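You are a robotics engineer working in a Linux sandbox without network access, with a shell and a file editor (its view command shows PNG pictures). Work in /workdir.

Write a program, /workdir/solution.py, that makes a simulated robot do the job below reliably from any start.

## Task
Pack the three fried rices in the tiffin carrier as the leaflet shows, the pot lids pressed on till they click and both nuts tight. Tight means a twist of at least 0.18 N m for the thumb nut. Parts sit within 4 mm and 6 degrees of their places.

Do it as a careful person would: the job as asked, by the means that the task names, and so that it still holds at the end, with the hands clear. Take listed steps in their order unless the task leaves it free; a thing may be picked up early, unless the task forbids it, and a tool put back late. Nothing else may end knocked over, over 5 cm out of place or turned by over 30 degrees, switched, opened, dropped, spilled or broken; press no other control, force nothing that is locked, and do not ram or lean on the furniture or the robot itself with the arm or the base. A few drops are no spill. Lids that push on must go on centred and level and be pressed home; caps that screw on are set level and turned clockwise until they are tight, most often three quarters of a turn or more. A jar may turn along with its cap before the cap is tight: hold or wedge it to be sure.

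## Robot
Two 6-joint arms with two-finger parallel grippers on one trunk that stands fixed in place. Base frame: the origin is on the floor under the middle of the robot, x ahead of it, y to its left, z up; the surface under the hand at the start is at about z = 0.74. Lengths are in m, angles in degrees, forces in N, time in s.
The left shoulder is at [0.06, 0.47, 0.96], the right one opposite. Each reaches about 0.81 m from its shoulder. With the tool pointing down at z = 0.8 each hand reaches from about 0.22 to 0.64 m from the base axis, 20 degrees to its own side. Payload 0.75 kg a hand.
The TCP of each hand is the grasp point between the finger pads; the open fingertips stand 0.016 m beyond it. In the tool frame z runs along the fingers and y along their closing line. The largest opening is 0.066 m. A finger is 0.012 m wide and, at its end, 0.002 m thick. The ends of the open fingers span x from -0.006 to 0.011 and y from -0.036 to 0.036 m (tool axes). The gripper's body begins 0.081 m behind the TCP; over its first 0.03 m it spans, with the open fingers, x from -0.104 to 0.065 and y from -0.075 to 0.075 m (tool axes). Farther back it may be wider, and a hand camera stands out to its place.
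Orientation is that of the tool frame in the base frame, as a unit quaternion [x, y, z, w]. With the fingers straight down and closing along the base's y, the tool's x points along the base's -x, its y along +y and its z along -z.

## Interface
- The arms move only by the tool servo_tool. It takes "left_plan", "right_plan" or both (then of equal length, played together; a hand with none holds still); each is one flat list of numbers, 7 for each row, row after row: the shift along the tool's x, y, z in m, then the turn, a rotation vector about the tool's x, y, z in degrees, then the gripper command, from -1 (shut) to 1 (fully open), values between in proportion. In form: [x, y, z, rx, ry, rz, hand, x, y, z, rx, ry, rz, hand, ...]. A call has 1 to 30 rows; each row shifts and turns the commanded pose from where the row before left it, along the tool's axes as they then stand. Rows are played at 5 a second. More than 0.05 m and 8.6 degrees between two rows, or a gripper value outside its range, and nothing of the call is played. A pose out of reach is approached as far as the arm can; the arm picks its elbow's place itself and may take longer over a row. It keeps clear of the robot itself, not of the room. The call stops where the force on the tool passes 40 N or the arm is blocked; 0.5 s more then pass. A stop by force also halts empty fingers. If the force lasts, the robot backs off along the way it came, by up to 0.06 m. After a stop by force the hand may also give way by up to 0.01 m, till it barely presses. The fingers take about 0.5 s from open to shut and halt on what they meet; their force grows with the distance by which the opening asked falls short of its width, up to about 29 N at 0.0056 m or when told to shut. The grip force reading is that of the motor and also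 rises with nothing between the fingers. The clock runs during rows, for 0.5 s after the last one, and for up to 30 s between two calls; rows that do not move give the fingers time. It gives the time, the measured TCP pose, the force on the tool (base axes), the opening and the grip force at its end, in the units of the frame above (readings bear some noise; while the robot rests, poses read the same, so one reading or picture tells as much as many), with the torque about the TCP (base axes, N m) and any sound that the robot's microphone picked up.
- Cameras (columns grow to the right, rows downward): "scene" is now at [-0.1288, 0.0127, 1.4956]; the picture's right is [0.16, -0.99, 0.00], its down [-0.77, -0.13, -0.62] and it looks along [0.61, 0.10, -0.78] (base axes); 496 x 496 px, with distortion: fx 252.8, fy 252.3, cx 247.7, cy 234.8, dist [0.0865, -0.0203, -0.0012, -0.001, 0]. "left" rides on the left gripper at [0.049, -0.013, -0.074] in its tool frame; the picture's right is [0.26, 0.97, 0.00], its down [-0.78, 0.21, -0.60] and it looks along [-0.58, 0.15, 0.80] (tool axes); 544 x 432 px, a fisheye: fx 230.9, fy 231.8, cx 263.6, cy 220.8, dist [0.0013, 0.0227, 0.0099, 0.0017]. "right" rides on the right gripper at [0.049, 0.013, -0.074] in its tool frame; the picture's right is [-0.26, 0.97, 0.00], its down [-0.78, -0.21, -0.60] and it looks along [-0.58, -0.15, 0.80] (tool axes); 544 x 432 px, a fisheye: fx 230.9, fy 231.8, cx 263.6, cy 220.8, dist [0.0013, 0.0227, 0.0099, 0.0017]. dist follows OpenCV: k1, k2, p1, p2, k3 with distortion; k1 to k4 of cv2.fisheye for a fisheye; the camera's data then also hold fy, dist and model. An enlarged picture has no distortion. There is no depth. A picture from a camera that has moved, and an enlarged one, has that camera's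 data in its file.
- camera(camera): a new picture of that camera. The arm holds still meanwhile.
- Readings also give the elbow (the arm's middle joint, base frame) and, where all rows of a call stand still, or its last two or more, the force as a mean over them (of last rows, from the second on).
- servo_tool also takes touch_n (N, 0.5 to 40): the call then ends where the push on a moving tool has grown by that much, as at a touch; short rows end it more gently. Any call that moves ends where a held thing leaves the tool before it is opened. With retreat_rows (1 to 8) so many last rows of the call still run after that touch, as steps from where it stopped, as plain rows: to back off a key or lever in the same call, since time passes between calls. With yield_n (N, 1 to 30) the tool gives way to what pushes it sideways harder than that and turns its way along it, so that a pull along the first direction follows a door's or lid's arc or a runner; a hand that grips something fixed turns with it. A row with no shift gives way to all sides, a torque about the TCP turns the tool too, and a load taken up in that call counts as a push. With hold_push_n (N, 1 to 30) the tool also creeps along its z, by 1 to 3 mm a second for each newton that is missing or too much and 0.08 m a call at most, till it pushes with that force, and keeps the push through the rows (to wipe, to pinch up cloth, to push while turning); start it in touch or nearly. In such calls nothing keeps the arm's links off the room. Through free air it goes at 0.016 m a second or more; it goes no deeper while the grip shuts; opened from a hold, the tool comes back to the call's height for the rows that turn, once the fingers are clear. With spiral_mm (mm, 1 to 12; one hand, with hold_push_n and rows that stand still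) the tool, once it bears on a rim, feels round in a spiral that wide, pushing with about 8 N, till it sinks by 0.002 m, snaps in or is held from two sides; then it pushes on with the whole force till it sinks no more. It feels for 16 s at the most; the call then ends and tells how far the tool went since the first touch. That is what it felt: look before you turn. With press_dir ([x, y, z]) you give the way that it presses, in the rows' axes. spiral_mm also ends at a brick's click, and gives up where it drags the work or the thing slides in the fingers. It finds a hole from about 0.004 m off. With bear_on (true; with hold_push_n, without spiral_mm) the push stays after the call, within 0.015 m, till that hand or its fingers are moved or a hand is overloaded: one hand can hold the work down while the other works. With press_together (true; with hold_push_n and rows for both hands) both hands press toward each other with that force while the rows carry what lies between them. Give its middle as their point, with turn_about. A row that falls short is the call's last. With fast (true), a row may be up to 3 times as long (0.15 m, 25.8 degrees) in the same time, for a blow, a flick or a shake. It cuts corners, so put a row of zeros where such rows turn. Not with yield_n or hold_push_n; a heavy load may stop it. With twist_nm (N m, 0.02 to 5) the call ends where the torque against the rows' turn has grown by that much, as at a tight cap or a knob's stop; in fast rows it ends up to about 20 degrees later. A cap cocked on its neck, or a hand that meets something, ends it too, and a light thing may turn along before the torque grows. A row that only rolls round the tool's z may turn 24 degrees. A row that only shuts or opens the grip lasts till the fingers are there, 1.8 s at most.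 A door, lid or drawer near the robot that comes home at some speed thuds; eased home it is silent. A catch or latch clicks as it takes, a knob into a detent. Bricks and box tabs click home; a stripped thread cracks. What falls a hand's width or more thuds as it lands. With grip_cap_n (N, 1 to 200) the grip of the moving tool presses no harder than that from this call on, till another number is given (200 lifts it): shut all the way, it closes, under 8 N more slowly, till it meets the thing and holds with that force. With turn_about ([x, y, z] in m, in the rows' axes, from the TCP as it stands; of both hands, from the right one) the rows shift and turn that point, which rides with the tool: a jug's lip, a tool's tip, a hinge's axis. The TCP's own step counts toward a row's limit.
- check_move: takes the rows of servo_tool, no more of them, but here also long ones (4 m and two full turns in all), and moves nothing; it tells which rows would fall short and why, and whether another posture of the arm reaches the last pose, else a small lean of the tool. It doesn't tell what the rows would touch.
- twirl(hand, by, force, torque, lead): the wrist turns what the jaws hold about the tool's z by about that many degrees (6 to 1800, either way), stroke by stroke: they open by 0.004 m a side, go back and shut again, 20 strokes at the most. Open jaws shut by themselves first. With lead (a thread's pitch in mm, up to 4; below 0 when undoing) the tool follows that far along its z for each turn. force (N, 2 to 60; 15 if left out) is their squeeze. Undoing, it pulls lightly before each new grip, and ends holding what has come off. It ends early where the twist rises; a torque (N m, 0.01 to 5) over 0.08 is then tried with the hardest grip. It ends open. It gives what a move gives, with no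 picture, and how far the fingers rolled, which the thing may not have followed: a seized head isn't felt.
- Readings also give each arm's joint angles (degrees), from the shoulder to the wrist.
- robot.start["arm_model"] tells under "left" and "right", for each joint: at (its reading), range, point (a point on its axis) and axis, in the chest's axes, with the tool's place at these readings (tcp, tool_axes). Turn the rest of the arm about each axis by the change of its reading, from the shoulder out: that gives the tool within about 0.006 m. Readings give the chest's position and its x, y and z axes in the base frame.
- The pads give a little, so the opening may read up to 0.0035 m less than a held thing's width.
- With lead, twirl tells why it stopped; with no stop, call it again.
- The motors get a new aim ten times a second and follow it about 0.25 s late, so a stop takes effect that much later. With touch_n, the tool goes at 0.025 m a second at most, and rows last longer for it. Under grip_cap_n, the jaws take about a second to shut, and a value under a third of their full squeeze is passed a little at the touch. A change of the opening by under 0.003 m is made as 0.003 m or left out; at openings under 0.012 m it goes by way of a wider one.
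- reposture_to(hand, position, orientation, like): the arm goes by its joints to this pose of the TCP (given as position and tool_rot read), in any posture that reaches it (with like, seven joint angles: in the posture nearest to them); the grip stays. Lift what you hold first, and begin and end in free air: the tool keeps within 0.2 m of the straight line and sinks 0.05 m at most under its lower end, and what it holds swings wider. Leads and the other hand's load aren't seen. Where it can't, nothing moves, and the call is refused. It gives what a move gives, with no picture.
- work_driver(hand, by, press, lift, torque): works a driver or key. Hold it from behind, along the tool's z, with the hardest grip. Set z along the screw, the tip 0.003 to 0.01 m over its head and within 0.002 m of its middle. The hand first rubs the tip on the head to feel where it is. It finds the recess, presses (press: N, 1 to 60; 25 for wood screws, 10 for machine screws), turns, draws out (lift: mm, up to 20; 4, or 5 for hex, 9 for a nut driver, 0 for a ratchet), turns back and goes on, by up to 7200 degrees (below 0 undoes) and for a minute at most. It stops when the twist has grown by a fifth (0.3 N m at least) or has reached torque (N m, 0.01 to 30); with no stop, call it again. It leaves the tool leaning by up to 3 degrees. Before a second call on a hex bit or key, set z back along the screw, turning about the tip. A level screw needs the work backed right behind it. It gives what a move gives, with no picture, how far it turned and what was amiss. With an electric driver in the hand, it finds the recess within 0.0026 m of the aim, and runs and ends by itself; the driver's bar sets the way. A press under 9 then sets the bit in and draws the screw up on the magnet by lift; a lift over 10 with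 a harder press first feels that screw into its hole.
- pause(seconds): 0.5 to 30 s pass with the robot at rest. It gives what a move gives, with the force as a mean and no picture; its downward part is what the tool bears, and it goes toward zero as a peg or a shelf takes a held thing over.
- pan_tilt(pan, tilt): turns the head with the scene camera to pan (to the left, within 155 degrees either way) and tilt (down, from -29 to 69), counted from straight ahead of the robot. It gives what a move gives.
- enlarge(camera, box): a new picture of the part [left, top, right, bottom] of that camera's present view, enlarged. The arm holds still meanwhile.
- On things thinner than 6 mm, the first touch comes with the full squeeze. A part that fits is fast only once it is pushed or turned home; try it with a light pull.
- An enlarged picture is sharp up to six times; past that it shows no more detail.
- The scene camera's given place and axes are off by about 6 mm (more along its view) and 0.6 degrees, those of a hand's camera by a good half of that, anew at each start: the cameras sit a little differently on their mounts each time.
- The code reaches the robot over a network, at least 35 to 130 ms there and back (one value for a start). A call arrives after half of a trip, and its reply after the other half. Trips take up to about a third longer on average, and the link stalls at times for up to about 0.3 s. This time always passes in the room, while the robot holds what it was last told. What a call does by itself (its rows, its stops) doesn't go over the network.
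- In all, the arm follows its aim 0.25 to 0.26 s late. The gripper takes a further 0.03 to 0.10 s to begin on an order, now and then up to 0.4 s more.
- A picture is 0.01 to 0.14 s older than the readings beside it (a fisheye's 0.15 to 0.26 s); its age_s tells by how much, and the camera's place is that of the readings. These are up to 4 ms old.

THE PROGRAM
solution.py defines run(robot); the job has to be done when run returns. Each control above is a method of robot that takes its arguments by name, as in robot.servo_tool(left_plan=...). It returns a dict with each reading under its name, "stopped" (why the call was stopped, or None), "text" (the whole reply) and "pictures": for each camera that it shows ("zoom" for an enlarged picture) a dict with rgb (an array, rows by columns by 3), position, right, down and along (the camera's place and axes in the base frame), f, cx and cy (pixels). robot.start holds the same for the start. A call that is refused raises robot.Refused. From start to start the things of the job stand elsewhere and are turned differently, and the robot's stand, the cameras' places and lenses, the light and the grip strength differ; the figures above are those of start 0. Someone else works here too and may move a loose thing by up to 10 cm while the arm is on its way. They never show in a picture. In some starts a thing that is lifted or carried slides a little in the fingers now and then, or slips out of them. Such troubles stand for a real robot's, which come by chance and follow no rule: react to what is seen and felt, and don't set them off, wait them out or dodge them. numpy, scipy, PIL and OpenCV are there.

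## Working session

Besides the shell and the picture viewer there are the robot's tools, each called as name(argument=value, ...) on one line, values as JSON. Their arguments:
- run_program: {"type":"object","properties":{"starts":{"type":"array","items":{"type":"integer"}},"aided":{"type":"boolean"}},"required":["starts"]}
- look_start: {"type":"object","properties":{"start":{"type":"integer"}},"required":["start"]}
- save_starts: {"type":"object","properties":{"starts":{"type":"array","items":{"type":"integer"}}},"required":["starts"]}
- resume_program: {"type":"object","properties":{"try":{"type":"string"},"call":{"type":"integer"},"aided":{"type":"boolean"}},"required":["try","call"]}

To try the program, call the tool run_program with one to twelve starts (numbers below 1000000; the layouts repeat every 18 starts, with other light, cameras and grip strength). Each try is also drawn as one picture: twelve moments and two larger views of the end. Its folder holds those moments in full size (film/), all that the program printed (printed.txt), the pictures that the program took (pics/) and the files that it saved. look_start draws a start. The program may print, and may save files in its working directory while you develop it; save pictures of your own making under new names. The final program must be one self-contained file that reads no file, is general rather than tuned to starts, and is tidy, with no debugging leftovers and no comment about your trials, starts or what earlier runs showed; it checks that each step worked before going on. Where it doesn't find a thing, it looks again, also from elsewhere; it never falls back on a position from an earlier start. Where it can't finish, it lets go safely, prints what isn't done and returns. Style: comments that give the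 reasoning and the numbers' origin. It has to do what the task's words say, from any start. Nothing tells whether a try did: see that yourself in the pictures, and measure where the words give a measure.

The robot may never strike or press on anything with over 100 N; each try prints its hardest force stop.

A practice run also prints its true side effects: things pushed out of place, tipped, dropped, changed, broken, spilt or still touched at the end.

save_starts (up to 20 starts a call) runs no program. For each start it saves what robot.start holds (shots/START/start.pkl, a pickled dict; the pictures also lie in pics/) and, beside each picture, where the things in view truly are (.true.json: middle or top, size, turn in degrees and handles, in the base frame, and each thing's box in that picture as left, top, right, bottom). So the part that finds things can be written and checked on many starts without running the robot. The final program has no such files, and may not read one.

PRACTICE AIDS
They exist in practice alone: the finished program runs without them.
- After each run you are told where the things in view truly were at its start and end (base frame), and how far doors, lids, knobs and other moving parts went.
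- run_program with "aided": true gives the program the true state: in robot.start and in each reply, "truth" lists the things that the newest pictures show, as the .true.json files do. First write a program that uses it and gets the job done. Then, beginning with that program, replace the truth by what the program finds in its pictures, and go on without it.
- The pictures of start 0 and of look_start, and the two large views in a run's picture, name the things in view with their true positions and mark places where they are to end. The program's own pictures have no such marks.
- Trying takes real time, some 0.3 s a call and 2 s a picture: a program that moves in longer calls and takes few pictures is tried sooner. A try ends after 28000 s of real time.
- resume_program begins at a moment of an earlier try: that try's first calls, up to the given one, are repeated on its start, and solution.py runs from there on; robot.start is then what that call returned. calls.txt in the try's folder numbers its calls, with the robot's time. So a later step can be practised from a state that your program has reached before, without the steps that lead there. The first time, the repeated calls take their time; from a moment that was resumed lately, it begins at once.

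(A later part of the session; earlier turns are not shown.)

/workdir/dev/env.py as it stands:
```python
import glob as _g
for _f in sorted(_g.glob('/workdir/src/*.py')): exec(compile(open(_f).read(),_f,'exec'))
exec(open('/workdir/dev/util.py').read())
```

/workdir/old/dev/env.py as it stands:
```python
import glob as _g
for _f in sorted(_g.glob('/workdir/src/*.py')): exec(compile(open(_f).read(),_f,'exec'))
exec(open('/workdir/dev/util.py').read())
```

```bash
cd /workdir; cat src/50_arm.py
```

```text
# ---------------------------------------------------------------- the arms
# Lengths and ranges follow robot.start["arm_model"]. The ranges are cut back so that
# neither the elbow nor the wrist comes near its straight position.
UPPER_ARM, FOREARM, HAND = np.array([0.06, 0, 0.3]), 0.3, 0.1997
RANGE = rad([[-170, -95, 33, -160, 18, -165], [170, 62, 168, 160, 118, 165]])
FRICTION = rad([0.13, 1.05, 0.35, 0.07, 0.18, 0.07])    # how far a moving joint trails its aim
STIFFNESS = np.array([43, 265, 227, 78, 37, 10.0])      # N m per rad, as on arms of this type
# How far the true hand may lie from its readings (standard deviations):
PASSING = spread(1.5, 0.35)     # the part that is new once the arm has moved
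ERRORS = np.r_[rad([1.5, 1.5, 2, 3, 2, 2.5]),           # joint offsets
               rad([0.2, 0.3, 0.5, 1.0, 1.0, 0.1]),     # sag per N m of gravity
               rad(np.full(12, 0.3)),                   # once a turn, as from an eccentric gear
               spread(6, 0.3), spread(1.5, 0.3),        # seats of shoulder and hand
               PASSING]


class Trouble(Exception):
    """A step went otherwise than planned. The caller looks at the scene anew."""


class Arm:
    """One arm. q holds its joint readings, T the best estimate of the true tool pose.

    A Kalman filter learns the difference from the hand camera's pictures.
    """

    def __init__(self, robot, name):
        self.robot, self.name = robot, name
        self.shoulder = np.array([0.06, 0.47 if name == "left" else -0.47, 0.96])
        self.errors, self.cov = np.zeros(len(ERRORS)), np.diag(ERRORS ** 2)
        self.friction = FRICTION.copy()
        self.opening = 66.0                 # as asked, in mm
        self.held, self.grip = None, None   # the thing in the hand, and its pose in the tool frame
        self.read(robot.start)
        self.aim, self.q_seen = self.fk(self.q), self.q

    def links(self, q):
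        """The tool's pose, and a point on each joint's axis with that axis."""
        upper = rot_z(q[0]) @ rot_y(q[1])
        fore = upper @ rot_y(q[2])
        rolled = fore @ rot_z(q[3])
        R = rolled @ rot_y(q[4]) @ rot_z(q[5])
        elbow = self.shoulder + upper @ UPPER_ARM
        wrist = elbow + fore[:, 2] * FOREARM
        return (pose(wrist + R[:, 2] * HAND, R), np.array([self.shoulder, self.shoulder, elbow, wrist, wrist, wrist]),
                np.array([UP, upper[:, 1], upper[:, 1], fore[:, 2], rolled[:, 1], R[:, 2]]))

    def fk(self, q):
        return self.links(q)[0]

    def jacobian(self, q):
        T, points, axes = self.links(q)
        return np.vstack([cross(axes, T[:3, 3] - points).T, axes.T])

    def ik(self, T):
        """Joint angles with the elbow up. Out of reach, the elbow comes out straight."""
        w = T[:3, 3] - T[:3, 2] * HAND - self.shoulder
        upper, d = norm(UPPER_ARM), norm(w)
        azimuth, drop = np.arctan2(w[1], w[0]), np.arctan2(np.hypot(w[0], w[1]), w[2])
        a, b = (np.arccos(min(1, (u * u + d * d - v * v) / (2 * u * d))) for u, v in ((upper, FOREARM), (FOREARM, upper)))
        shoulder = drop - a - np.arctan2(UPPER_ARM[0], UPPER_ARM[2])
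        M = (rot_z(azimuth) @ rot_y(drop + b)).T @ T[:3, :3]
        return np.array([azimuth, shoulder, drop + b - shoulder, np.arctan2(M[1, 2], M[0, 2]),
                         np.arctan2(np.hypot(M[0, 2], M[1, 2]), M[2, 2]), np.arctan2(M[2, 1], -M[2, 0])])

    def strain(self, T):
        """How awkward a pose is for the arm: 0 is easy, inf is out of range."""
        q = self.ik(T)
        room = np.minimum(q - RANGE[0], RANGE[1] - q)
        return np.inf if room.min() < 0 else (np.maximum(1 - room / rad(25), 0) ** 2).sum() + 0.1 * q[5] ** 2

    # ---- from readings to true poses
    def effects(self, q):
        """How the errors act: on the joints, and as a further twist of the tool."""
        T, points, axes = self.links(q)
        p, R = T[:3, 3], T[:3, :3]
        # Guessed masses (kg) of upper arm, forearm, hand and load; the filter scales them.
        masses = [(0.8, 1, 0.4 * points[1] + 0.6 * points[2]), (0.75, 2, 0.55 * points[2] + 0.45 * points[3]),
                  (0.9, 5, 0.6 * points[3] + 0.4 * p), (0.25 * (self.held is not None and self.held.kind == "tier"), 5, p)]
        gravity = sum(9.8 * m * (np.arange(6) <= last) * cross(at - points, axes)[:, 2] for m, last, at in masses)
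        on_joints = np.hstack([np.diag(v) for v in (np.ones(6), gravity, np.sin(q), np.cos(q))])
        at_shoulder = np.eye(6)
        at_shoulder[:3, 3:] = cross(np.eye(3), p - self.shoulder).T
        return on_joints, np.hstack([at_shoulder, np.kron(np.eye(2), R), np.eye(6)])

    def true_pose(self, q):
        on_joints, on_tool = self.effects(q)
        return twisted(self.fk(q + on_joints @ self.errors[:24]), on_tool @ self.errors[24:])

    def reading_for(self, T):
        q = self.ik(T @ inv(self.T) @ self.fk(self.q))
        for _ in range(3):
            q = self.ik(self.fk(q) @ inv(self.true_pose(q)) @ T)
        return q

    def doubt(self):
        """Covariance of the tool's pose now. Call it once before each learn()."""
        keep = np.ones(len(ERRORS))
        keep[-6:] = 0.95 * np.exp(-norm(self.q - self.q_seen) / rad(60))
        self.errors = self.errors * keep
        self.cov = self.cov * np.outer(keep, keep) + np.diag((1 - keep ** 2) * ERRORS ** 2)
        self.q_seen = self.q
        self.place(self.q)
        on_joints, on_tool = self.effects(self.q)
        self.H = np.hstack([self.jacobian(self.q + on_joints @ self.errors[:24]) @ on_joints, on_tool])
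        return self.H @ self.cov @ self.H.T

    def learn(self, T, cov):
        """Take in a fit that began from doubt() and ended at pose T with covariance cov."""
        before = self.H @ self.cov @ self.H.T
        gain = self.cov @ self.H.T @ np.linalg.inv(before)
        for _ in range(2):
            self.errors = self.errors + gain @ twist_to(self.true_pose(self.q), T)
        self.cov = self.cov - gain @ (before - cov) @ gain.T
        self.place(self.q)

    def place(self, q):
        self.q, self.T = q, self.true_pose(q)
        if self.held:
            self.held.T = self.T @ self.grip

    def read(self, reply):
        self.reply, self.width = reply, reply[self.name + "_width"] / MM
        self.place(self.ik(pose(reply[self.name + "_position"], Rotation.from_quat(reply[self.name + "_tool_rot"]).as_matrix())))

    # ---- moving
    def send(self, aims, **options):
        """Play a list of joint aims. Returns why the robot stopped early, or None."""
        rows, ends = [], []
        for q in aims:
            for T in blend(ends[-1] if ends else self.aim, self.fk(q), 0.049, rad(8.4)):
                step = inv(ends[-1] if ends else self.aim) @ T
                rows.append([*step[:3, 3], *deg(rotvec(step[:3, :3])), self.opening / 33 - 1])
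                ends.append(T)
        for k in range(0, len(rows), 30):
            self.read(self.robot.servo_tool(**{self.name + "_plan": np.ravel(rows[k:k + 30]).tolist()}, **options))
            self.aim = ends[k:k + 30][-1]
            if self.reply["stopped"] or "out of reach" in self.reply["text"]:
                self.aim = self.fk(self.q)
                return self.reply["stopped"] or "out of reach"
        return None

    def follow(self, path, free=True, force=(0, 0, 0), **options):
        """Take the true tool along a list of poses, pushing with force (N) on the way.

        Each joint's aim runs ahead by what its friction eats, and returns to the
        middle at the end. After a move through free air the remaining miss corrects
        both that lead and the remembered aim.
        """
        qs = np.array([self.q] + [self.reading_for(T) for T in path])
        way, aims = np.zeros(6), []
        for before, q in zip(qs, qs[1:]):
            way = np.where(np.abs(q - before) > rad(0.02), np.sign(q - before), way)
            lead = way * self.friction + self.jacobian(q)[:3].T @ force / STIFFNESS
            aims += [q + lead] if aims else [before + lead, q + lead]
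        stopped = self.send(aims + aims[-1:] + [qs[-1]], **options)
        if stopped and free:
            raise Trouble(f"the {self.name} arm: {stopped}")
        if free:
            miss = self.q - qs[-1]
            rest = np.clip(0.4 * miss, -rad(0.2), rad(0.2))
            self.aim = self.fk(self.q - rest)
            self.friction = np.clip(self.friction - 0.5 * way * rest, 0.5 * FRICTION, 1.5 * FRICTION)
        return stopped

    def line(self, T, step=0.012, **options):
        return self.follow(blend(self.T, T, step), **options)

    def miss(self, T, points=(TIPS,)):
        """The largest miss of some points (tool frame); that in height counts less."""
        return norm((apply(self.T, points) - apply(T, points)) * [1, 1, 0.5], axis=1).max()

    def settle(self, T, tolerance=0.8 * MM, points=(TIPS,), step=0.012):
        """Go straight to T and correct by the readings till it is met."""
        for _ in range(5):
            if self.miss(T, points) < tolerance:
                break
            self.line(T, step)
            tolerance *= 1.15

    def set_fingers(self, opening, **options):
        """Open or shut where the hand is. The arm is left without strain first."""
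        self.opening = opening
        self.send([self.ik(self.aim)] * 2, **options)
```

```bash
cd /workdir; cat src/60_cell.py src/70_handling.py
```

```text
# ---------------------------------------------------------------- seeing and finding the way
BOARD_TOP = 0.749       # the task's 0.74 and the board's 9 mm. The cameras are fitted to this level.
CLEAR = 0.02            # the room that the hand keeps on its way


def tool_at(point, azimuth, lean=0.0, bank=0.0):
    """The tool pose with the fingertips at point. They lean forward, toward azimuth, about
    their closing line, and are banked about the forward line."""
    R = rot_z(azimuth) @ rot_x(bank) @ rot_y(np.pi - lean)
    return pose(point - R @ TIPS, R)


class Room:
    """Tells how far a hand, or a thing, would be from a set of things."""

    def __init__(self, things):
        self.things = [(t.shape, inv(t.T)) for t in things]
        clouds = [apply(t.T, t.shape.cloud) for t in things]
        self.cloud = np.vstack(clouds)
        self.low, self.high = (np.array([f(c, 0) for c in clouds]) for f in (np.min, np.max))

    def points_gap(self, points, far):
        gap = far
        for k in np.flatnonzero(((self.low < points.max(0) + far) & (self.high > points.min(0) - far)).all(1)):
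            near = points[((points > self.low[k] - gap) & (points < self.high[k] + gap)).all(1)]
            if len(near):
                gap = min(gap, self.things[k][0].distance(apply(self.things[k][1], near)).min())
        return gap

    def gap(self, shape, T, far=CLEAR):
        points = apply(T, shape.cloud)
        gap = self.points_gap(points, far)
        near = self.cloud[((self.cloud > points.min(0) - gap) & (self.cloud < points.max(0) + gap)).all(1)]
        return min(gap, shape.distance(apply(inv(T), near)).min()) if len(near) else gap

    def arm_gap(self, arm, T):
        """For all but the fingers. Less 4 mm, as it is less well known where these parts are."""
        elbow, wrist = arm.links(arm.ik(T))[1][2:4]
        forearm = self.points_gap(np.linspace(wrist, elbow, 8), CLEAR + 0.04) - 0.04
        return min(forearm, self.gap(BODY, T, CLEAR + 4 * MM) - 4 * MM)


class Cell:
    """The robot and what it knows of the table."""

    def __init__(self, robot):
        self.robot = robot
        self.arms = [Arm(robot, "left"), Arm(robot, "right")]
        self.things = []        # all that has been found, the board too
        self.carrier = []       # the frame, then the parts that are packed in it
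        self.walls = []         # kept clear of, but not looked for
        for arm in self.arms:
            self.find_mount(arm, View(robot.start["pictures"][arm.name]))

    @staticmethod
    def find_mount(arm, view):
        """Where the hand camera truly sits in the tool frame, from the fingers in its picture."""
        arm.given_mount = inv(arm.fk(arm.q)) @ view.given
        hand, found = Thing("hand", pose(), fingers(round(arm.width))), []
        for start in [np.zeros(3), *(np.eye(3) * 5 * MM), *(np.eye(3) * -5 * MM)]:
            view.T = arm.given_mount
            freedom = Freedom([view], view.T[:3, 3], spread(5, 0.35))
            fit = Fit([view], [hand], [freedom])
            fit.move_to(np.linalg.solve(freedom.root, np.r_[start, 0, 0, 0]))
            fit.search(800).refine()
            found.append((fit.score - 0.003 * fit.x @ fit.x, view.T))
        arm.mount = max(found, key=lambda f: f[0])[1]

    def set_walls(self, board):
        """The table, the leaflet that stands behind the board, and the robot's own trunk."""
        around, trunk = Shape(), Shape()
        around.box((-400, 600), (-700, 900), (-100, -9))
        around.box((190, 300), (-300, 300), (-9, 420))
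        trunk.box((-200, 155), (-300, 300), (500, 840))
        self.walls = [Thing("wall", board.T, around), Thing("wall", pose(), trunk)]

    def standing(self):
        return [t for t in self.things if all(t is not arm.held for arm in self.arms)]

    def room(self, *without):
        return Room([t for t in self.standing() + self.walls if t not in without])

    def close_up(self, camera, view, centre, radius):
        """An enlarged picture of a ball in the view, or None where it lies too far out."""
        uv = view.project(np.array([centre]))[0]
        half = max(view.f[0] * radius / norm(centre - view.T[:3, 3]), 32)
        if not view.shows(uv[None], 10)[0] or (view.model == "fisheye" and norm(uv - view.centre) + 1.4 * half > 240):
            return None
        box = np.clip(np.r_[uv - half, uv + half], 0, [view.width, view.height] * 2).round().astype(int)
        return View(self.robot.enlarge(camera=camera, box=box.tolist())["pictures"]["zoom"], view.T)

    def look(self, arm, *targets, close=(), loose=(3, 2)):
        """Take a picture with the hand camera, and fit to it what the hand holds, the
        hand itself and the targets, which may have moved by loose (mm, degrees).
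        close lists balls (centre, radius) to enlarge. Returns the fit."""
        view = View(self.robot.camera(camera=arm.name)["pictures"][arm.name])
        arm.place(arm.ik(view.given @ inv(arm.given_mount)))
        doubt = arm.doubt()
        view.T = arm.T @ arm.mount
        views = [view] + [v for v in (self.close_up(arm.name, view, *ball) for ball in close) if v]
        hand = Thing("hand", arm.T, fingers(max(0, round(arm.width))))
        held = [arm.held] if arm.held else []
        everything = self.standing() + held + [hand]
        groups = [[t] for t in self.standing() if t not in self.carrier and t.kind != "board"] + [self.carrier]
        sought = [g for g in groups if set(g) & set(targets)]

        def in_hand(scale):
            axes = np.kron(np.eye(2), hand.T[:3, :3])
            sizes = scale * spread((1.5, 0.5, 1.5), (3, 3, 2))
            return Freedom(held, apply(hand.T, TIPS), axes @ np.diag(sizes ** 2) @ axes.T)

        def on_board(group, shift, turn):
            tilt = 2 * turn if tilt_of(group[0].T) > rad(3) else 0.1
            return Freedom(group, group[0].p, spread((shift, shift, 0.5 + 0.2 * tilt), (tilt, tilt, turn)))

        for scale in (1, 3) if held else ():
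            if Fit(views, held, [in_hand(scale)], everything).search(1000).refine().score > 0.35:
                break
        moving = Freedom([hand] + views + held, hand.p, doubt)
        first = Fit([view], self.standing(), [moving], everything).search().refine((3.0, 1.5))
        for group in sought:
            Fit(views, group, [on_board(group, *loose)], everything).search(1000).refine((3.0, 1.5))
        # At last all of it together, so that the errors of the map do not bend the hand's pose.
        x, mapped = first.x, {t: t.T for g in groups if g not in sought for t in g}
        first.move_to(0 * x)
        fit = Fit(views, self.standing() + held, [moving] + [in_hand(1) for _ in held]
                  + [on_board(g, *(loose if g in sought else (0.8, 0.5))) for g in groups], [hand])
        fit.move_to(np.r_[x, np.zeros(len(fit.x) - 6)])
        fit.refine((1.5, 1.0, 0.7))
        for thing, T in mapped.items():
            thing.T = T
        if held:
            arm.grip = inv(hand.T) @ arm.held.T
        arm.learn(hand.T, moving.cov)
        return fit

    @staticmethod
    def arch(arm, goal, level, radius):
        """A way to goal: up to level, round the shoulder within radius, and down."""
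        def drawn_in(T, radius):
            wrist = T[:3, 3] - T[:3, 2] * HAND - arm.shoulder
            out = norm(wrist[:2]) - min(radius, np.sqrt(max(0.597 ** 2 - wrist[2] ** 2, 0)))
            return shifted(T, -max(out, 0) * unit(wrist * [1, 1, 0]))

        ups = [[drawn_in(P, 1) for P in [T] + blend(T, raised(T, level - T[2, 3]), 0.03)] for T in (arm.T, goal)]
        A, B = (drawn_in(up[-1], radius) for up in ups)
        a, b = (T[:3, 3] - arm.shoulder for T in (A, B))
        a, b = (np.array([np.arctan2(v[1], v[0]), norm(v[:2])]) for v in (a, b))
        # Turning about the vertical keeps a load level. The joints tell which way round it goes.
        change, turn = arm.ik(B) - arm.ik(A), B[:3, :3] @ A[:3, :3].T
        spin = change[0] - change[5] + wrap(yaw_of(turn) - change[0] + change[5])
        rest = rotvec(rot_z(-spin) @ turn)
        n = int(max(norm((b - a) * [0.55, 1]) / 0.035, (abs(spin) + norm(rest)) / rad(7.5))) + 1
        across = []
        for s in np.arange(1, n + 1) / n:
            azimuth, out = a + s * (b - a)
            p = np.r_[(arm.shoulder + out * heading(azimuth))[:2], level]
            across.append(drawn_in(pose(p, rot_z(s * spin) @ rot(s * rest) @ A[:3, :3]), 1))
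        path = [arm.T]
        for T in ups[0][1:] + [A] + across + ups[1][:0:-1] + [goal]:
            if np.abs(T - path[-1]).max() > 1e-5:
                path += blend(path[-1], T, 0.04, rad(8))
        return path[1:] or [goal]

    def travel(self, arm, goal, opening=None):
        """Go to goal on the lowest arch that keeps clear of everything."""
        for other in self.arms:
            if other is not arm and norm(goal[:2, 3] - arm.shoulder[:2]) > 0.25:
                self.park(other)
        room, opening = self.room(), arm.opening if opening is None else opening
        shape = fingers(round(arm.width if arm.held else max(arm.width, opening)))

        def gap(T):
            load = room.gap(arm.held.shape, T @ arm.grip) if arm.held else CLEAR
            return min(load, room.gap(shape, T), room.arm_gap(arm, T))

        ends = [(T, gap(T)) for T in (arm.T, goal)]

        def clear(T):   # near its ends, the way need only be as clear as they are
            return gap(T) >= min(CLEAR, *(g + 0.15 * norm(T[:2, 3] - E[:2, 3]) for E, g in ends)) - 3 * MM

        for rise, radius in sorted(product(np.arange(10) * 0.03, (0.6, 0.5, 0.4, 0.3)), key=lambda c: c[0] - 0.5 * c[1]):
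            path = self.arch(arm, goal, max(arm.T[2, 3], goal[2, 3]) + rise, radius)
            qs = np.array([arm.ik(T) for T in [arm.T] + path])
            within = (qs[1:] > RANGE[0] - rad(6)).all() and (qs[1:] < RANGE[1] + rad(6)).all()
            if within and np.abs(np.diff(qs, axis=0)).max() < rad(35) and all(clear(T) for T in path[1::2] + path[::2]):
                arm.opening = opening
                arm.follow(path)
                return
        raise Trouble(f"no clear way for the {arm.name} arm")

    def park(self, arm):
        """Beside the robot, where the hand is out of the other's way and of the head's view."""
        place = tool_at(np.array([0.25, 1.17 * arm.shoulder[1], 1.04]), 0.0)
        if norm(arm.T[:3, 3] - place[:3, 3]) > 0.04:
            self.travel(arm, place)
# ---------------------------------------------------------------- taking and putting
# For each kind, in mm: its width between the fingers, how far they open to take it, the
# height of the fingertips on it, and how many turned poses of it are alike.
HOLDS = {"tier": (3, 22, 31, 2), "pot": (36, 52, 24, 24), "cap": (41, 56, 2, 24), "lid": (20.6, 40, 16, 24),
         "handle": (13, 34, 30, 2), "nut": (26, 42, 5.5, 24), "stick": (7, 24, 150, 24), "paddle": (4, 24, 122, 2)}


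def grasps(kind, leans):
    """Tool poses in a thing's own frame, each with a cost."""
    height, alike = HOLDS[kind][2:]
    for lean in rad(leans):
        z = UP * (height + 4.5 * abs(np.sin(lean))) * MM      # a leaning fingertip's corner hangs lower
        cost = 2 * lean ** 2 + (lean < 0) * 0.2
        if kind == "tier":
            # By the wall, midway between the lugs. Banked by 6 degrees, the inner finger lies flat on it.
            for side, off, way in product((0, np.pi), rad([0, -15, 15, -30, 30]), BOTH):
                yield cost + 2 * off ** 2, tool_at(z + heading(side + off) * 58.5 * MM, side + off + way * np.pi / 2, lean, way * rad(6))
        else:
            for azimuth in np.arange(alike) * 2 * np.pi / alike + np.pi / 2:
                yield cost, tool_at(z, azimuth, lean)


class Handling(Cell):
    def awkward(self, arm, T, heights, opening, room):
        """The cost of working at tool pose T and at some heights over it."""
        poses = [raised(T, h) for h in heights]
        cost = max(arm.strain(P) for P in poses)
        if room and cost < np.inf:
            tips = min(room.gap(fingers(opening), P) for P in poses)
            rest = min(room.arm_gap(arm, P) for P in poses)
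            cost += np.inf if min(tips, rest) < 2 * MM else 2 * (1 - min(2 * tips, rest) / CLEAR) ** 2
        return cost

    @staticmethod
    def hover(thing):
        """How far over a grasp the fingertips are well clear of the thing."""
        return thing.shape.high[2] + (16 - HOLDS[thing.kind][2]) * MM

    def plan(self, thing, start, goal, approach, leans=(0, 10, -10, 20, -20, 28, -28, 35), arms=None):
        """The best way to bring a thing from start to goal, coming down by approach, as
        (cost, arm, grasp, turn of the thing about its axis at the goal), or None."""
        width, opening, _, alike = HOLDS[thing.kind]
        floor = [t for t in self.things if t.kind == "board"] + self.walls[:1]
        seat = [t for t in self.carrier if thing.kind in ("cap", "nut") or t.kind == "tier" and thing.kind == "pot"]
        near, low, known = self.room(thing, *floor), Room(floor), {}
        del seat

        def cost_at(arm, T, picking, careful):
            key = (arm.name, picking, careful, (T.round(5) + 0.0).tobytes())
            if key not in known:
                rise = max(self.hover(thing), 50 * MM if thing.kind in ("stick", "paddle") else 0) if picking else approach
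                known[key] = self.awkward(arm, T, np.linspace(0, rise, 2 + int(rise / 0.05)),
                                          opening if picking else round(width) + 8, careful and near)
                if careful and (low.gap(fingers(opening), T) < 0.5 * MM or low.arm_gap(arm, T) < 4 * MM):
                    known[key] = np.inf
            return known[key]

        options = []
        for arm, (cost, grasp) in product(arms or self.arms, list(grasps(thing.kind, leans))):
            first = cost + cost_at(arm, start @ grasp, True, False)
            for turn in np.arange(alike) * 2 * np.pi / alike if first < np.inf else ():
                end = goal @ pose(R=rot_z(turn)) @ grasp
                options.append((first + cost_at(arm, end, False, False), cost, arm, grasp, turn, end))
        best = (np.inf,)
        for least, cost, arm, grasp, turn, end in sorted(options, key=lambda o: o[0]):
            if least >= best[0]:
                break
            cost += cost_at(arm, start @ grasp, True, True)
            if cost < best[0] and cost + cost_at(arm, end, False, True) < best[0]:
                best = (cost + cost_at(arm, end, False, True), arm, grasp, turn)
        return best if best[0] < np.inf else None

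    def take(self, arm, thing, grasp):
        width, opening = HOLDS[thing.kind][:2]
        over = self.hover(thing)
        self.travel(arm, raised(thing.T @ grasp, over), opening)
        self.look(arm, thing, loose=(4, 4))
        arm.settle(raised(thing.T @ grasp, over - 10 * MM), 1.5 * MM)
        self.look(arm, thing, loose=(1.5, 2))
        arm.settle(thing.T @ grasp, 1.0 * MM, step=0.008)
        arm.set_fingers(0)
        if not width - 5 < arm.width < width + 5:
            raise Trouble(f"the {thing} is not between the fingers")
        arm.held, arm.grip = thing, inv(arm.T) @ thing.T
        arm.line(raised(arm.T, 0.055 if thing.kind in ("stick", "paddle") else 0.03), 0.008)
        self.look(arm)

    def let_go(self, arm, rise):
        thing, arm.held = arm.held, None
        arm.aim = arm.fk(arm.q)
        arm.set_fingers(HOLDS[thing.kind][0] + 8)
        arm.line(raised(arm.T, rise), 0.012)
```

```bash
cd /workdir; cat dev/h.py dev/x1.py dev/fake.py dev/t4.py
```

```text
# ======== dev harness
import pickle,time,traceback,base64,os
from PIL import Image
np.set_printoptions(precision=2,suppress=True,linewidth=170)
KIND={'tier':'tier','pot':'pot','pot lid':'cap','carrier lid':'lid','carrier handle':'handle','thumb nut':'nut','chopstick':'stick','paddle':'paddle'}
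def truth_world(c,truth):
    th=[]
    for t in truth:
        k=KIND.get(t['name']) or KIND.get(t['name'].split()[-1])
        if k:
            T=pose([*t['centre'][:2],.749 if t['tilt']<3 else t['foot_top_z'][0]],rot_z(rad(t['yaw']+90) if k in('tier','handle','paddle') else 0))
            if k=='paddle':T=pose(T[:3,3])
            th.append(Thing(k,T,colour=t['name'].split()[0] if k in('tier','pot') else None));th[-1].tilt=t['tilt']
    lid=[t for t in th if t.kind=='lid'][0].p
    B=np.array([lid[0]+.1,lid[1]+.165,.749])
    c.things=th+[Thing('board',pose(B)),Thing('frame',pose(B+[.04,0,0]))];c.carrier=[c.things[-1]];c.set_walls(c.things[-2])
LOG=[];NPIC=[0];T0=time.time()
def overlay(fit,name):
    ims=[]
    for v,o,uv,n,J in fit.linearise():
        im=cv2.resize((255*(v.rgb/255.)**.75).astype(np.uint8),None,fx=1.6,fy=1.6,interpolation=cv2.INTER_CUBIC)
        for u in ((uv+.5)*1.6).astype(int):
            if 0<=u[1]<im.shape[0] and 0<=u[0]<im.shape[1]: im[u[1],u[0]]=(0,255,255)
        ims.append(im)
    if ims:
        h=max(i.shape[0] for i in ims);Image.fromarray(np.hstack([np.pad(i,((0,h-i.shape[0]),(0,0),(0,0))) for i in ims])).save(name,quality=92)
def rel(A,B):
    D=inv(A)@B;return f"{D[:3,3]*1e3} {deg(rotvec(D[:3,:3]))}"
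_look=Cell.look
def look(self,arm,*targets,**k):
    T1=arm.T;g1=arm.grip;P=[t.T for t in targets];t0=time.process_time();fit=_look(self,arm,*targets,**k);NPIC[0]+=1
    overlay(fit,f'L{NPIC[0]:03d}.jpg');e=twist_to(T1,arm.T)
    s=f"L{NPIC[0]} {arm.name[0]} sc{fit.score:.2f} d{e[:3]*1e3}{deg(e[3:])}"
    for t,p in zip(targets,P): s+=f" | {t} {fit.support.get(t,0):.2f}/{fit.seen.get(t,0)} {(t.p-p[:3,3])*1e3} {deg(wrap(yaw_of(t.T)-yaw_of(p))):.1f}"
    if arm.held: s+=f" | held {fit.support.get(arm.held,0):.2f}/{fit.seen.get(arm.held,0)} {rel(g1,arm.grip)} tilt{deg(tilt_of(arm.held.T)):.1f}"
    print(s,f"{time.process_time()-t0:.1f}s")
    LOG.append(('look',arm.name,arm.q,arm.T,arm.held and arm.held.kind,arm.errors,arm.mount,arm.width,[(t.kind,t.colour,t.T,t is arm.held,fit.support.get(t),fit.seen.get(t)) for t in self.things],NPIC[0]))
    return fit
Cell.look=look
_follow=Arm.follow
VERB=[0]
def follow(self,path,**k):
    r=_follow(self,path,**k);e=twist_to(path[-1],self.T)
    LOG.append(('move',self.name,self.q,e,len(path),k))
    if VERB[0] or r: print(f"   m {self.name[0]} n{len(path)} e{e[:3]*1e3}{deg(e[3:])} F{np.array(self.reply[self.name+'_contact_force'])} t{self.reply['time']}",r or '',self.reply.get('sound') or '')
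    return r
Arm.follow=follow
_send=Arm.send
def send(self,aims,**k):
    r=_send(self,aims,**k)
    for l in self.reply['text'].split('\n'):
        if any(w in l for w in('sound','heard','click','thud','crack')): print('   SOUND',l[:200])
    return r
Arm.send=send
def find(c,kind,colour=None): return [t for t in c.things if t.kind==kind and t not in c.carrier and (colour is None or t.colour==colour)]
def scene_zoom(c,centre,r,name):
    v=View(c.robot.camera(camera='scene')['pictures']['scene']);z=c.close_up('scene',v,np.array(centre),r)
    if z is not None: Image.fromarray((255*(z.rgb/255.)**.7).astype(np.uint8)).save(name)
def run(robot):
    try: experiment(robot)
    except Exception: print(traceback.format_exc()[-900:])
    pickle.dump(LOG,open('log.pkl','wb'));print('real',round(time.time()-T0))
def line_up(c,arm,local,height,points,close=()):
    F=c.carrier[0]
    for k in range(4):
        c.look(arm,F,close=close,loose=(2,1.5))
        T=raised(F.T@local,height)@inv(arm.grip);P=apply(arm.grip,points)
        print('   off',rel(raised(F.T@local,height),arm.held.T))
        if arm.miss(T,P)<.9*MM:break
        arm.settle(T,.6*MM,P)
def insert(c,arm,local,gates,points,tries=6):
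    F=c.carrier[0];points=np.array(points)*MM
    for gate,depth in gates:
        for k in range(tries):
            line_up(c,arm,local,(gate+5)*MM,points)
            arm.line(raised(F.T@local,(gate-depth)*MM)@inv(arm.grip),.004,free=False)
            c.look(arm,F,loose=(2,1.5));h=(apply(inv(F.T@local)@arm.held.T,points)-points)*1e3
            print('  GATE',gate,k,h.ravel())
            if h[:,2].max()<max(gate-2.5,2):break
            arm.line(raised(arm.T,(depth+5)*MM),.005)
        else: raise Trouble('stuck')
def bring(c,t,z,approach,at=(0,0),**k):
    F=c.carrier[0];local=pose(np.r_[at,z]*MM);cost,arm,g,turn=c.plan(t,t.T,F.T@local,approach*MM,**k);local=local@pose(R=rot_z(turn))
    print('PLAN',t,arm.name,round(cost,2),'lean',deg(tilt_of(-g)).round(),deg(arm.ik(t.T@g)).round(),deg(arm.ik(F.T@local@g)).round())
    c.take(arm,t,g);print('  width',arm.width,arm.reply[arm.name+'_finger_force'],'mean force',c.robot.pause(seconds=.5)[arm.name+'_mean force'])
    scene_zoom(c,arm.T[:3,3],.09,f'held_{t.kind}.png')
    c.travel(arm,raised(F.T@local,approach*MM)@inv(arm.grip));return arm,local
def do_tier(c,col,z):
    t=find(c,'tier',col)[0];F=c.carrier[0];arm,local=bring(c,t,z,160-z)
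    insert(c,arm,local,[(148-z,8),(131-z,7)],[[0,76,40],[0,-76,40]])
    arm.line(raised(F.T@local,.01)@inv(arm.grip),.01,free=False);c.look(arm,F);print('  low',rel(F.T@local,t.T))
    arm.line(raised(F.T@local,-.003)@inv(arm.grip),.005,free=False);c.look(arm,F);print('  seat',rel(F.T@local,t.T))
    c.let_go(arm,.035);c.look(arm,t);print('  DONE',rel(F.T@local,t.T));c.carrier.append(t)
def do_pot(c,col,z):
    t=find(c,'pot',col)[0];F=c.carrier[0];arm,local=bring(c,t,z+6,50)
    insert(c,arm,local,[(22,8)],[[0,0,0]])
    arm.line(raised(F.T@local,-.006)@inv(arm.grip),.004,free=False);c.look(arm,F);print('  seat',rel(F.T@local,t.T))
    c.let_go(arm,.03);c.look(arm,t);print('  DONE',rel(F.T@local,t.T));c.carrier.append(t);return t
def do_cap(c,pot,k=0):
    t=sorted(find(c,'cap'),key=lambda t:t.p[1])[k];F=c.carrier[0];z=(pot.p[2]-F.p[2])*1e3;arm,local=bring(c,t,z+34,20)
    line_up(c,arm,local,.006,np.zeros((1,3)))
    arm.line(raised(F.T@local,-.01)@inv(arm.grip),.003,free=False);c.look(arm,F);print('  seat',rel(F.T@local,t.T))
    R=arm.T;c.let_go(arm,.03);c.look(arm,t);print('  ON',rel(F.T@local,t.T));scene_zoom(c,t.p,.06,'cap_on.png')
    arm.set_fingers(0);T=pose(t.p+UP*.0116-R[:3,:3]@TIPS,R[:3,:3]);arm.settle(raised(T,.005));c.look(arm,t)
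    for f in(5,10,18,26,33):
        arm.line(raised(T,-.004),.004,free=False,force=(0,0,-f));print('  press',f,rel(T,arm.T))
    arm.line(raised(T,.03));arm.set_fingers(50);c.look(arm,t);print('  DONE',rel(F.T@local,t.T));scene_zoom(c,t.p,.06,'cap_in.png');c.carrier.append(t)
def calibrate(c):
    B=c.things[-2].p
    for arm in c.arms: c.park(arm)
    c.robot.pan_tilt(pan=3,tilt=45)
def first_look(c,arm):
    s=np.sign(arm.shoulder[1]);B=c.things[-2].p
    for p,az,ln in(((B[0]-.03,B[1]+s*.3,.98),-s*20,0),((B[0]-.05,s*.15,.95),-s*45,20)):
        c.travel(arm,tool_at(np.array(p),rad(az),rad(ln)));c.look(arm)
def experiment(robot):
    mode={226.3:0,246.3:1,191.0:2,227.6:3}[robot.start['pictures']['scene']['f']]
    c=Handling(robot);truth_world(c,robot.start['truth']);L,R=c.arms;F=c.carrier[0];VERB[0]=1
    calibrate(c)
    if mode==0:
        first_look(c,L);do_tier(c,'red',4);do_cap(c,do_pot(c,'red',4),2)
    if mode==1:
        first_look(c,R);t=find(c,'nut')[0];arm,local=bring(c,t,188,8,at=(0,-76),leans=(0,10),arms=[R])
        line_up(c,arm,local,.003,np.zeros((1,3)))
        arm.line(raised(F.T@local,-.008)@inv(arm.grip),.003,free=False);c.look(arm,F);print('  seat',rel(F.T@local,t.T));scene_zoom(c,t.p,.05,'nut0.png')
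        for k in range(4):
            r=robot.twirl(hand='right',by=360,lead=1,torque=.25);arm.read(r);arm.aim=arm.fk(arm.q);arm.held=None
            print('TWIRL',[l for l in r['text'].split('\n') if not l.startswith(('left_','chest','head','right_el'))],{k for k in r if not k.startswith(('left','right'))})
            c.look(arm,F,t);print('  nut',rel(F.T@local,t.T));scene_zoom(c,t.p,.05,f'nut{k+1}.png')
    if mode==2:
        first_look(c,L);arm=L
        best=min((c.awkward(L,tool_at(F.p+[-.0584,0,.0045+.0045*abs(np.sin(l))],a,l),(0,.03),16,c.room(F,c.things[-2])),a,l) for a in(-np.pi/2,) for l in rad([0,10,20]))
        print(best);G=inv(F.T)@tool_at(F.p+[-.0584,0,.0045+.0045*abs(np.sin(best[2]))],*best[1:])
        c.travel(L,raised(F.T@G,.03),16);c.look(L,F);L.settle(raised(F.T@G,.012));c.look(L,F);L.settle(F.T@G,step=.005);L.set_fingers(0);print('width',L.width);c.look(L,F)
        for k in range(2):
            T1=L.T;L.line(shifted(L.T,[-.025,0,0]),.005,free=False);F.T=shifted(F.T,(L.T[:3,3]-T1[:3,3])*[1,1,0]);c.look(L,F,loose=(8,4));print('  frame',F.p,deg(yaw_of(F.T)),L.width)
        L.aim=L.fk(L.q);L.set_fingers(16);L.line(raised(L.T,.04));c.look(L,F)
        first_look(c,R);do_tier(c,'yellow',4)
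    if mode==3:
        first_look(c,R)
        for k,leans in(('handle',(0,10)),('lid',(0,)),('stick',(20,)),('paddle',(20,))):
            t=find(c,k)[0];T1=t.T;cost,arm,g,turn=c.plan(t,t.T,t.T,.03,leans=leans,arms=[R])
            print('PLAN',t,deg(arm.ik(t.T@g)).round())
            try:
                c.take(R,t,g);print('  width',R.width,'mean force',c.robot.pause(seconds=.5)['right_mean force']);scene_zoom(c,t.middle,.11,f'held_{k}.png')
                if k in('stick','paddle'): c.look(R,close=[(t.p,.03)])
                R.settle(raised(T1,.01 if k in('handle','lid') else .05)@inv(R.grip));R.line(raised(T1,-.002)@inv(R.grip),.005,free=False);c.look(R);c.let_go(R,.05)
            except Trouble as e: print(e);R.held=None;R.set_fingers(40);R.line(raised(R.T,.05))
"""offline stand-in for planning tests: no pictures, perfect arm"""
exec(open('/workdir/dev/env.py').read())
class Fake:
    class Refused(Exception):pass
    def __init__(s,st):
        s.start=pickle.load(open(f'/workdir/shots/{st}/start.pkl','rb'));s.r=dict(s.start);s.t=0
        s.start['truth']=json.load(open(glob.glob(f'/workdir/shots/{st}/pics/*scene.true.json')[0]))['things']
        s.T={h:pose(s.r[h+'_position'],Rotation.from_quat(s.r[h+'_tool_rot']).as_matrix()) for h in('left','right')}
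    def servo_tool(s,**k):
        for h in s.T:
            if h+'_plan' in k:
                rows=np.reshape(k[h+'_plan'],(-1,7));s.t+=.2*len(rows)+.5
                for r in rows:
                    assert norm(r[:3])<=.05 and norm(r[3:6])<=8.6,r
                    s.T[h]=s.T[h]@pose(r[:3],rot(rad(r[3:6])))
                s.r[h+'_position']=s.T[h][:3,3];s.r[h+'_tool_rot']=Rotation.from_matrix(s.T[h][:3,:3]).as_quat();s.r[h+'_width']=(r[6]+1)*.033
        s.r['time']=s.t;s.r['stopped']=None;s.r['text']='';return dict(s.r)
_h=open('/workdir/dev/h.py').read();exec(_h[_h.index('KIND='):_h.index('LOG=[]')]);exec(_h[_h.index('def find('):_h.index('def scene_zoom')])
exec(open('/workdir/dev/fake.py').read())
r=Fake(3);t0=time.time();c=Handling(r);truth_world(c,r.start['truth']);print('init',time.time()-t0)
F=c.carrier[0].T
for k,col,z,ap in(('tier','red',4,.156),('tier','yellow',4,.156),('tier','green',4,.156),('pot','red',10,.05),('cap',None,40,.02),('lid',None,141,.02),('handle',None,172,.024),('nut',None,180,.02)):
    t=find(c,k,col)[0];t0=time.time();p=c.plan(t,t.T,raised(F,z*MM),ap)
    if not p: print(t,'none',time.time()-t0);continue
    cost,arm,g,turn=p;end=raised(F,z*MM)@pose(R=rot_z(turn))@g
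    print(t,round(cost,2),arm.name,'lean',deg(tilt_of(-g)).round(),deg(arm.ik(t.T@g)).round(),deg(arm.ik(end)).round(),round(time.time()-t0,1));t0=time.time()
    c.travel(arm,raised(t.T@g,.03),40);T=t.T;arm.held,arm.grip=t,inv(g);arm.width=HOLDS[k][0];c.travel(arm,raised(end,ap));arm.held=None;t.T=T;print('  route',round(time.time()-t0,1),r.t)
```

```bash
cd /workdir; ls start0/pics runs runs/004_start3 runs/004_start3/pics | head -80; cat dev/env.py dev/util.py mont.py; python -c "
import json,glob
t=json.load(open(glob.glob('shots/3/pics/*scene.true.json')[0]))['things']
for x in t: print({k:v for k,v in x.items() if k not in ('box',)})
" | cut -c1-260
```

```text
runs:
002_start0
003_start3
004_start11
004_start16
004_start3
004_start8
005_start11
005_start16
005_start3
005_start8
006_start10
006_start14
006_start2
006_start6
008_start21
008_start3
008_start39
008_start57

runs/004_start3:
calls.txt
film
film.png
log.pkl
pics
printed.txt
solution.py

runs/004_start3/pics:
000_left.json
000_left.png
000_right.json
000_right.png
000_scene.json
000_scene.png
005_scene.json
005_scene.png
006_zoom.json
006_zoom.png
007_zoom.json
007_zoom.png
008_zoom.json
008_zoom.png
009_zoom.json
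009_zoom.png
010_zoom.json
010_zoom.png
012_left.json
012_left.png
013_zoom.json
013_zoom.png
016_left.json
016_left.png
017_zoom.json
017_zoom.png
019_left.json
019_left.png
020_zoom.json
020_zoom.png
022_left.json
022_left.png
023_zoom.json
023_zoom.png
026_left.json
026_left.png
027_zoom.json
027_zoom.png
031_right.json
031_right.png
032_zoom.json
032_zoom.png
034_right.json
034_right.png
035_zoom.json
035_zoom.png
037_right.json
037_right.png
038_zoom.json
038_zoom.png
import glob as _g
for _f in sorted(_g.glob('/workdir/src/*.py')): exec(compile(open(_f).read(),_f,'exec'))
exec(open('/workdir/dev/util.py').read())
import glob,json,pickle,time,sys,os
from PIL import Image
def load_pic(path):
    p=json.load(open(path[:-4]+'.json'));p['rgb']=np.array(Image.open(path).convert('RGB'));return p
def draw(view,things,blockers=(),scale=2,gap=3,gain=1.0,crop=None,col=(0,255,255)):
    f=Fit([view],things,[],blockers);f.pick(gap)
    im=cv2.resize(np.clip(view.rgb*float(gain),0,255).astype(np.uint8),None,fx=scale,fy=scale,interpolation=cv2.INTER_CUBIC)
    for v,o,uv,n,J in f.linearise():
        for u in ((uv+.5)*scale).astype(int):
            if 0<=u[1]<im.shape[0] and 0<=u[0]<im.shape[1]: im[u[1]-(scale>2):u[1]+1,u[0]-(scale>2):u[0]+1]=col
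    if crop is not None:
        c=(np.array(crop)*scale).astype(int);im=im[max(c[1],0):c[3],max(c[0],0):c[2]]
    return im
def sheet(ims,out,cols=2):
    h=max(i.shape[0] for i in ims);w=max(i.shape[1] for i in ims);M=np.zeros((h*((len(ims)+cols-1)//cols),w*cols,3),np.uint8)
    for k,i in enumerate(ims): M[k//cols*h:k//cols*h+i.shape[0],k%cols*w:k%cols*w+i.shape[1]]=i
    Image.fromarray(M).save(out)
np.set_printoptions(precision=4,suppress=True,linewidth=170)
KIND={'tier':'tier','pot':'pot','pot lid':'cap','carrier lid':'lid','carrier handle':'handle','thumb nut':'nut','chopstick':'stick','paddle':'paddle'}
def world(truth,tilted=False):
    th=[]
    for t in truth:
        k=KIND.get(t['name']) or KIND.get(t['name'].split()[-1])
        if k and (t['tilt']<3 or tilted):
            yaw=t['yaw']+90
            th.append(Thing(k,pose([*t['centre'][:2],.749],rot_z(rad(yaw))),colour=t['name'].split()[0] if k in('tier','pot') else None))
    lid=[t for t in th if t.kind=='lid'][0].p
    B=np.array([lid[0]+.1,lid[1]+.165,.749])
    return th+[Thing('board',pose(B)),Thing('frame',pose(B+[.04,0,0]))]
import sys
from PIL import Image, ImageDraw
def mont(files,out,cols=2,scale=1.0,label=True):
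    ims=[Image.open(f).convert('RGB') for f in files]
    w=int(max(i.width for i in ims)*scale);h=int(max(i.height for i in ims)*scale)
    rows=(len(ims)+cols-1)//cols
    M=Image.new('RGB',(w*cols,h*rows))
    for k,i in enumerate(ims):
        i=i.resize((int(i.width*scale),int(i.height*scale)),Image.LANCZOS)
        if label: ImageDraw.Draw(i).text((3,3),'/'.join(files[k].split('/')[-3::2]),fill=(0,255,255))
        M.paste(i,((k%cols)*w,(k//cols)*h))
    M.save(out)
if __name__=='__main__':
    mont(sys.argv[4:],sys.argv[1],int(sys.argv[2]),float(sys.argv[3]))
{'name': 'red tier', 'centre': [0.531, 0.365, 0.774], 'size': [0.178, 0.12, 0.05], 'yaw': 57.0, 'tilt': 0, 'foot_top_z': [0.749, 0.799]}
{'name': 'red garnish pot', 'centre': [0.354, 0.19, 0.766], 'size': [0.036, 0.036, 0.034], 'yaw': -90.0, 'tilt': 0, 'foot_top_z': [0.749, 0.783]}
{'name': 'yellow tier', 'centre': [0.399, -0.27, 0.774], 'size': [0.178, 0.12, 0.05], 'yaw': -90.0, 'tilt': 0, 'foot_top_z': [0.749, 0.799]}
{'name': 'yellow garnish pot', 'centre': [0.39, 0.321, 0.766], 'size': [0.036, 0.036, 0.034], 'yaw': 83.0, 'tilt': 0, 'foot_top_z': [0.749, 0.783]}
{'name': 'green tier', 'centre': [0.264, 0.353, 0.774], 'size': [0.178, 0.12, 0.05], 'yaw': 71.0, 'tilt': 0, 'foot_top_z': [0.749, 0.799]}
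{'name': 'green garnish pot', 'centre': [0.518, 0.176, 0.766], 'size': [0.036, 0.036, 0.034], 'yaw': -112.0, 'tilt': 0, 'foot_top_z': [0.749, 0.783]}
{'name': 'carrier lid', 'centre': [0.304, -0.135, 0.764], 'size': [0.12, 0.12, 0.03], 'yaw': -90.0, 'tilt': 0, 'foot_top_z': [0.749, 0.779]}
{'name': 'carrier handle', 'centre': [0.493, -0.1, 0.771], 'size': [0.178, 0.022, 0.045], 'yaw': 179.0, 'tilt': 0, 'foot_top_z': [0.749, 0.794]}
{'name': 'travel chopstick', 'centre': [0.539, -0.225, 0.839], 'size': [0.007, 0.007, 0.18], 'yaw': -90.0, 'tilt': 0, 'foot_top_z': [0.749, 0.929]}
{'name': 'travel chopstick', 'centre': [0.539, -0.275, 0.839], 'size': [0.007, 0.007, 0.18], 'yaw': -90.0, 'tilt': 0, 'foot_top_z': [0.749, 0.929]}
{'name': 'bamboo rice paddle', 'centre': [0.537, -0.325, 0.824], 'size': [0.034, 0.004, 0.151], 'yaw': -90.0, 'tilt': 1, 'foot_top_z': [0.749, 0.9]}
{'name': 'pot lid', 'centre': [0.314, 0.12, 0.754], 'size': [0.042, 0.042, 0.01], 'yaw': 47.0, 'tilt': 0, 'foot_top_z': [0.749, 0.759]}
{'name': 'pot lid', 'centre': [0.279, 0.047, 0.754], 'size': [0.042, 0.042, 0.01], 'yaw': -90.0, 'tilt': 0, 'foot_top_z': [0.749, 0.759]}
{'name': 'pot lid', 'centre': [0.279, -0.021, 0.754], 'size': [0.042, 0.042, 0.01], 'yaw': -90.0, 'tilt': 0, 'foot_top_z': [0.749, 0.759]}
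{'name': 'thumb nut', 'centre': [0.297, -0.35, 0.756], 'size': [0.027, 0.027, 0.014], 'yaw': -2.0, 'tilt': 0, 'foot_top_z': [0.749, 0.763]}
{'name': 'tiffin carrier frame', 'centre': [0.458, 0.03, 0.843], 'size': [0.179, 0.161, 0.188], 'yaw': -90.0, 'tilt': 0, 'foot_top_z': [0.749, 0.937]}
```

View /workdir/start0/pics/000_scene.png

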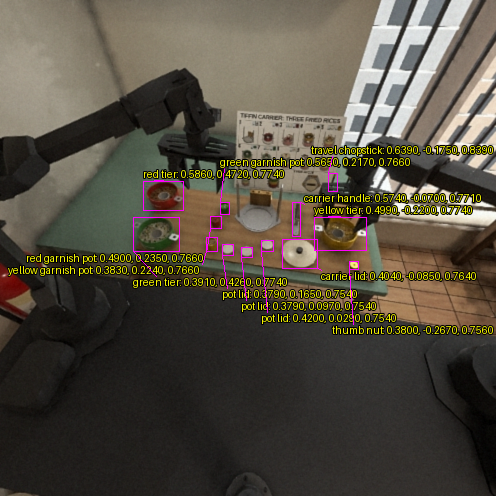

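```bash
cd /workdir; python mont.py tmp/a.png 3 1.0 runs/004_start3/pics/00[678]_zoom.png runs/004_start11/pics/00[678]_zoom.png; python -c "
from PIL import Image
print(Image.open('runs/004_start3/pics/006_zoom.png').size)"; cat runs/004_start3/calls.txt | head -12 | cut -c1-200; ls runs/005_start3/pics | head -30
```

```text
(496, 496)
1 2.9 s servo_tool
2 5.7 s servo_tool
3 6.9 s pan_tilt
4 7.0 s camera
5 7.2 s enlarge
6 7.4 s enlarge
7 7.5 s enlarge
8 7.7 s enlarge
9 7.8 s enlarge
10 10.9 s servo_tool
11 11.0 s camera
12 11.2 s enlarge
000_left.json
000_left.png
000_right.json
000_right.png
000_scene.json
000_scene.png
005_scene.json
005_scene.png
006_zoom.json
006_zoom.png
007_zoom.json
007_zoom.png
008_zoom.json
008_zoom.png
010_left.json
010_left.png
011_zoom.json
011_zoom.png
012_zoom.json
012_zoom.png
015_left.json
015_left.png
016_zoom.json
016_zoom.png
017_zoom.json
017_zoom.png
018_zoom.json
018_zoom.png
021_left.json
021_left.png
```

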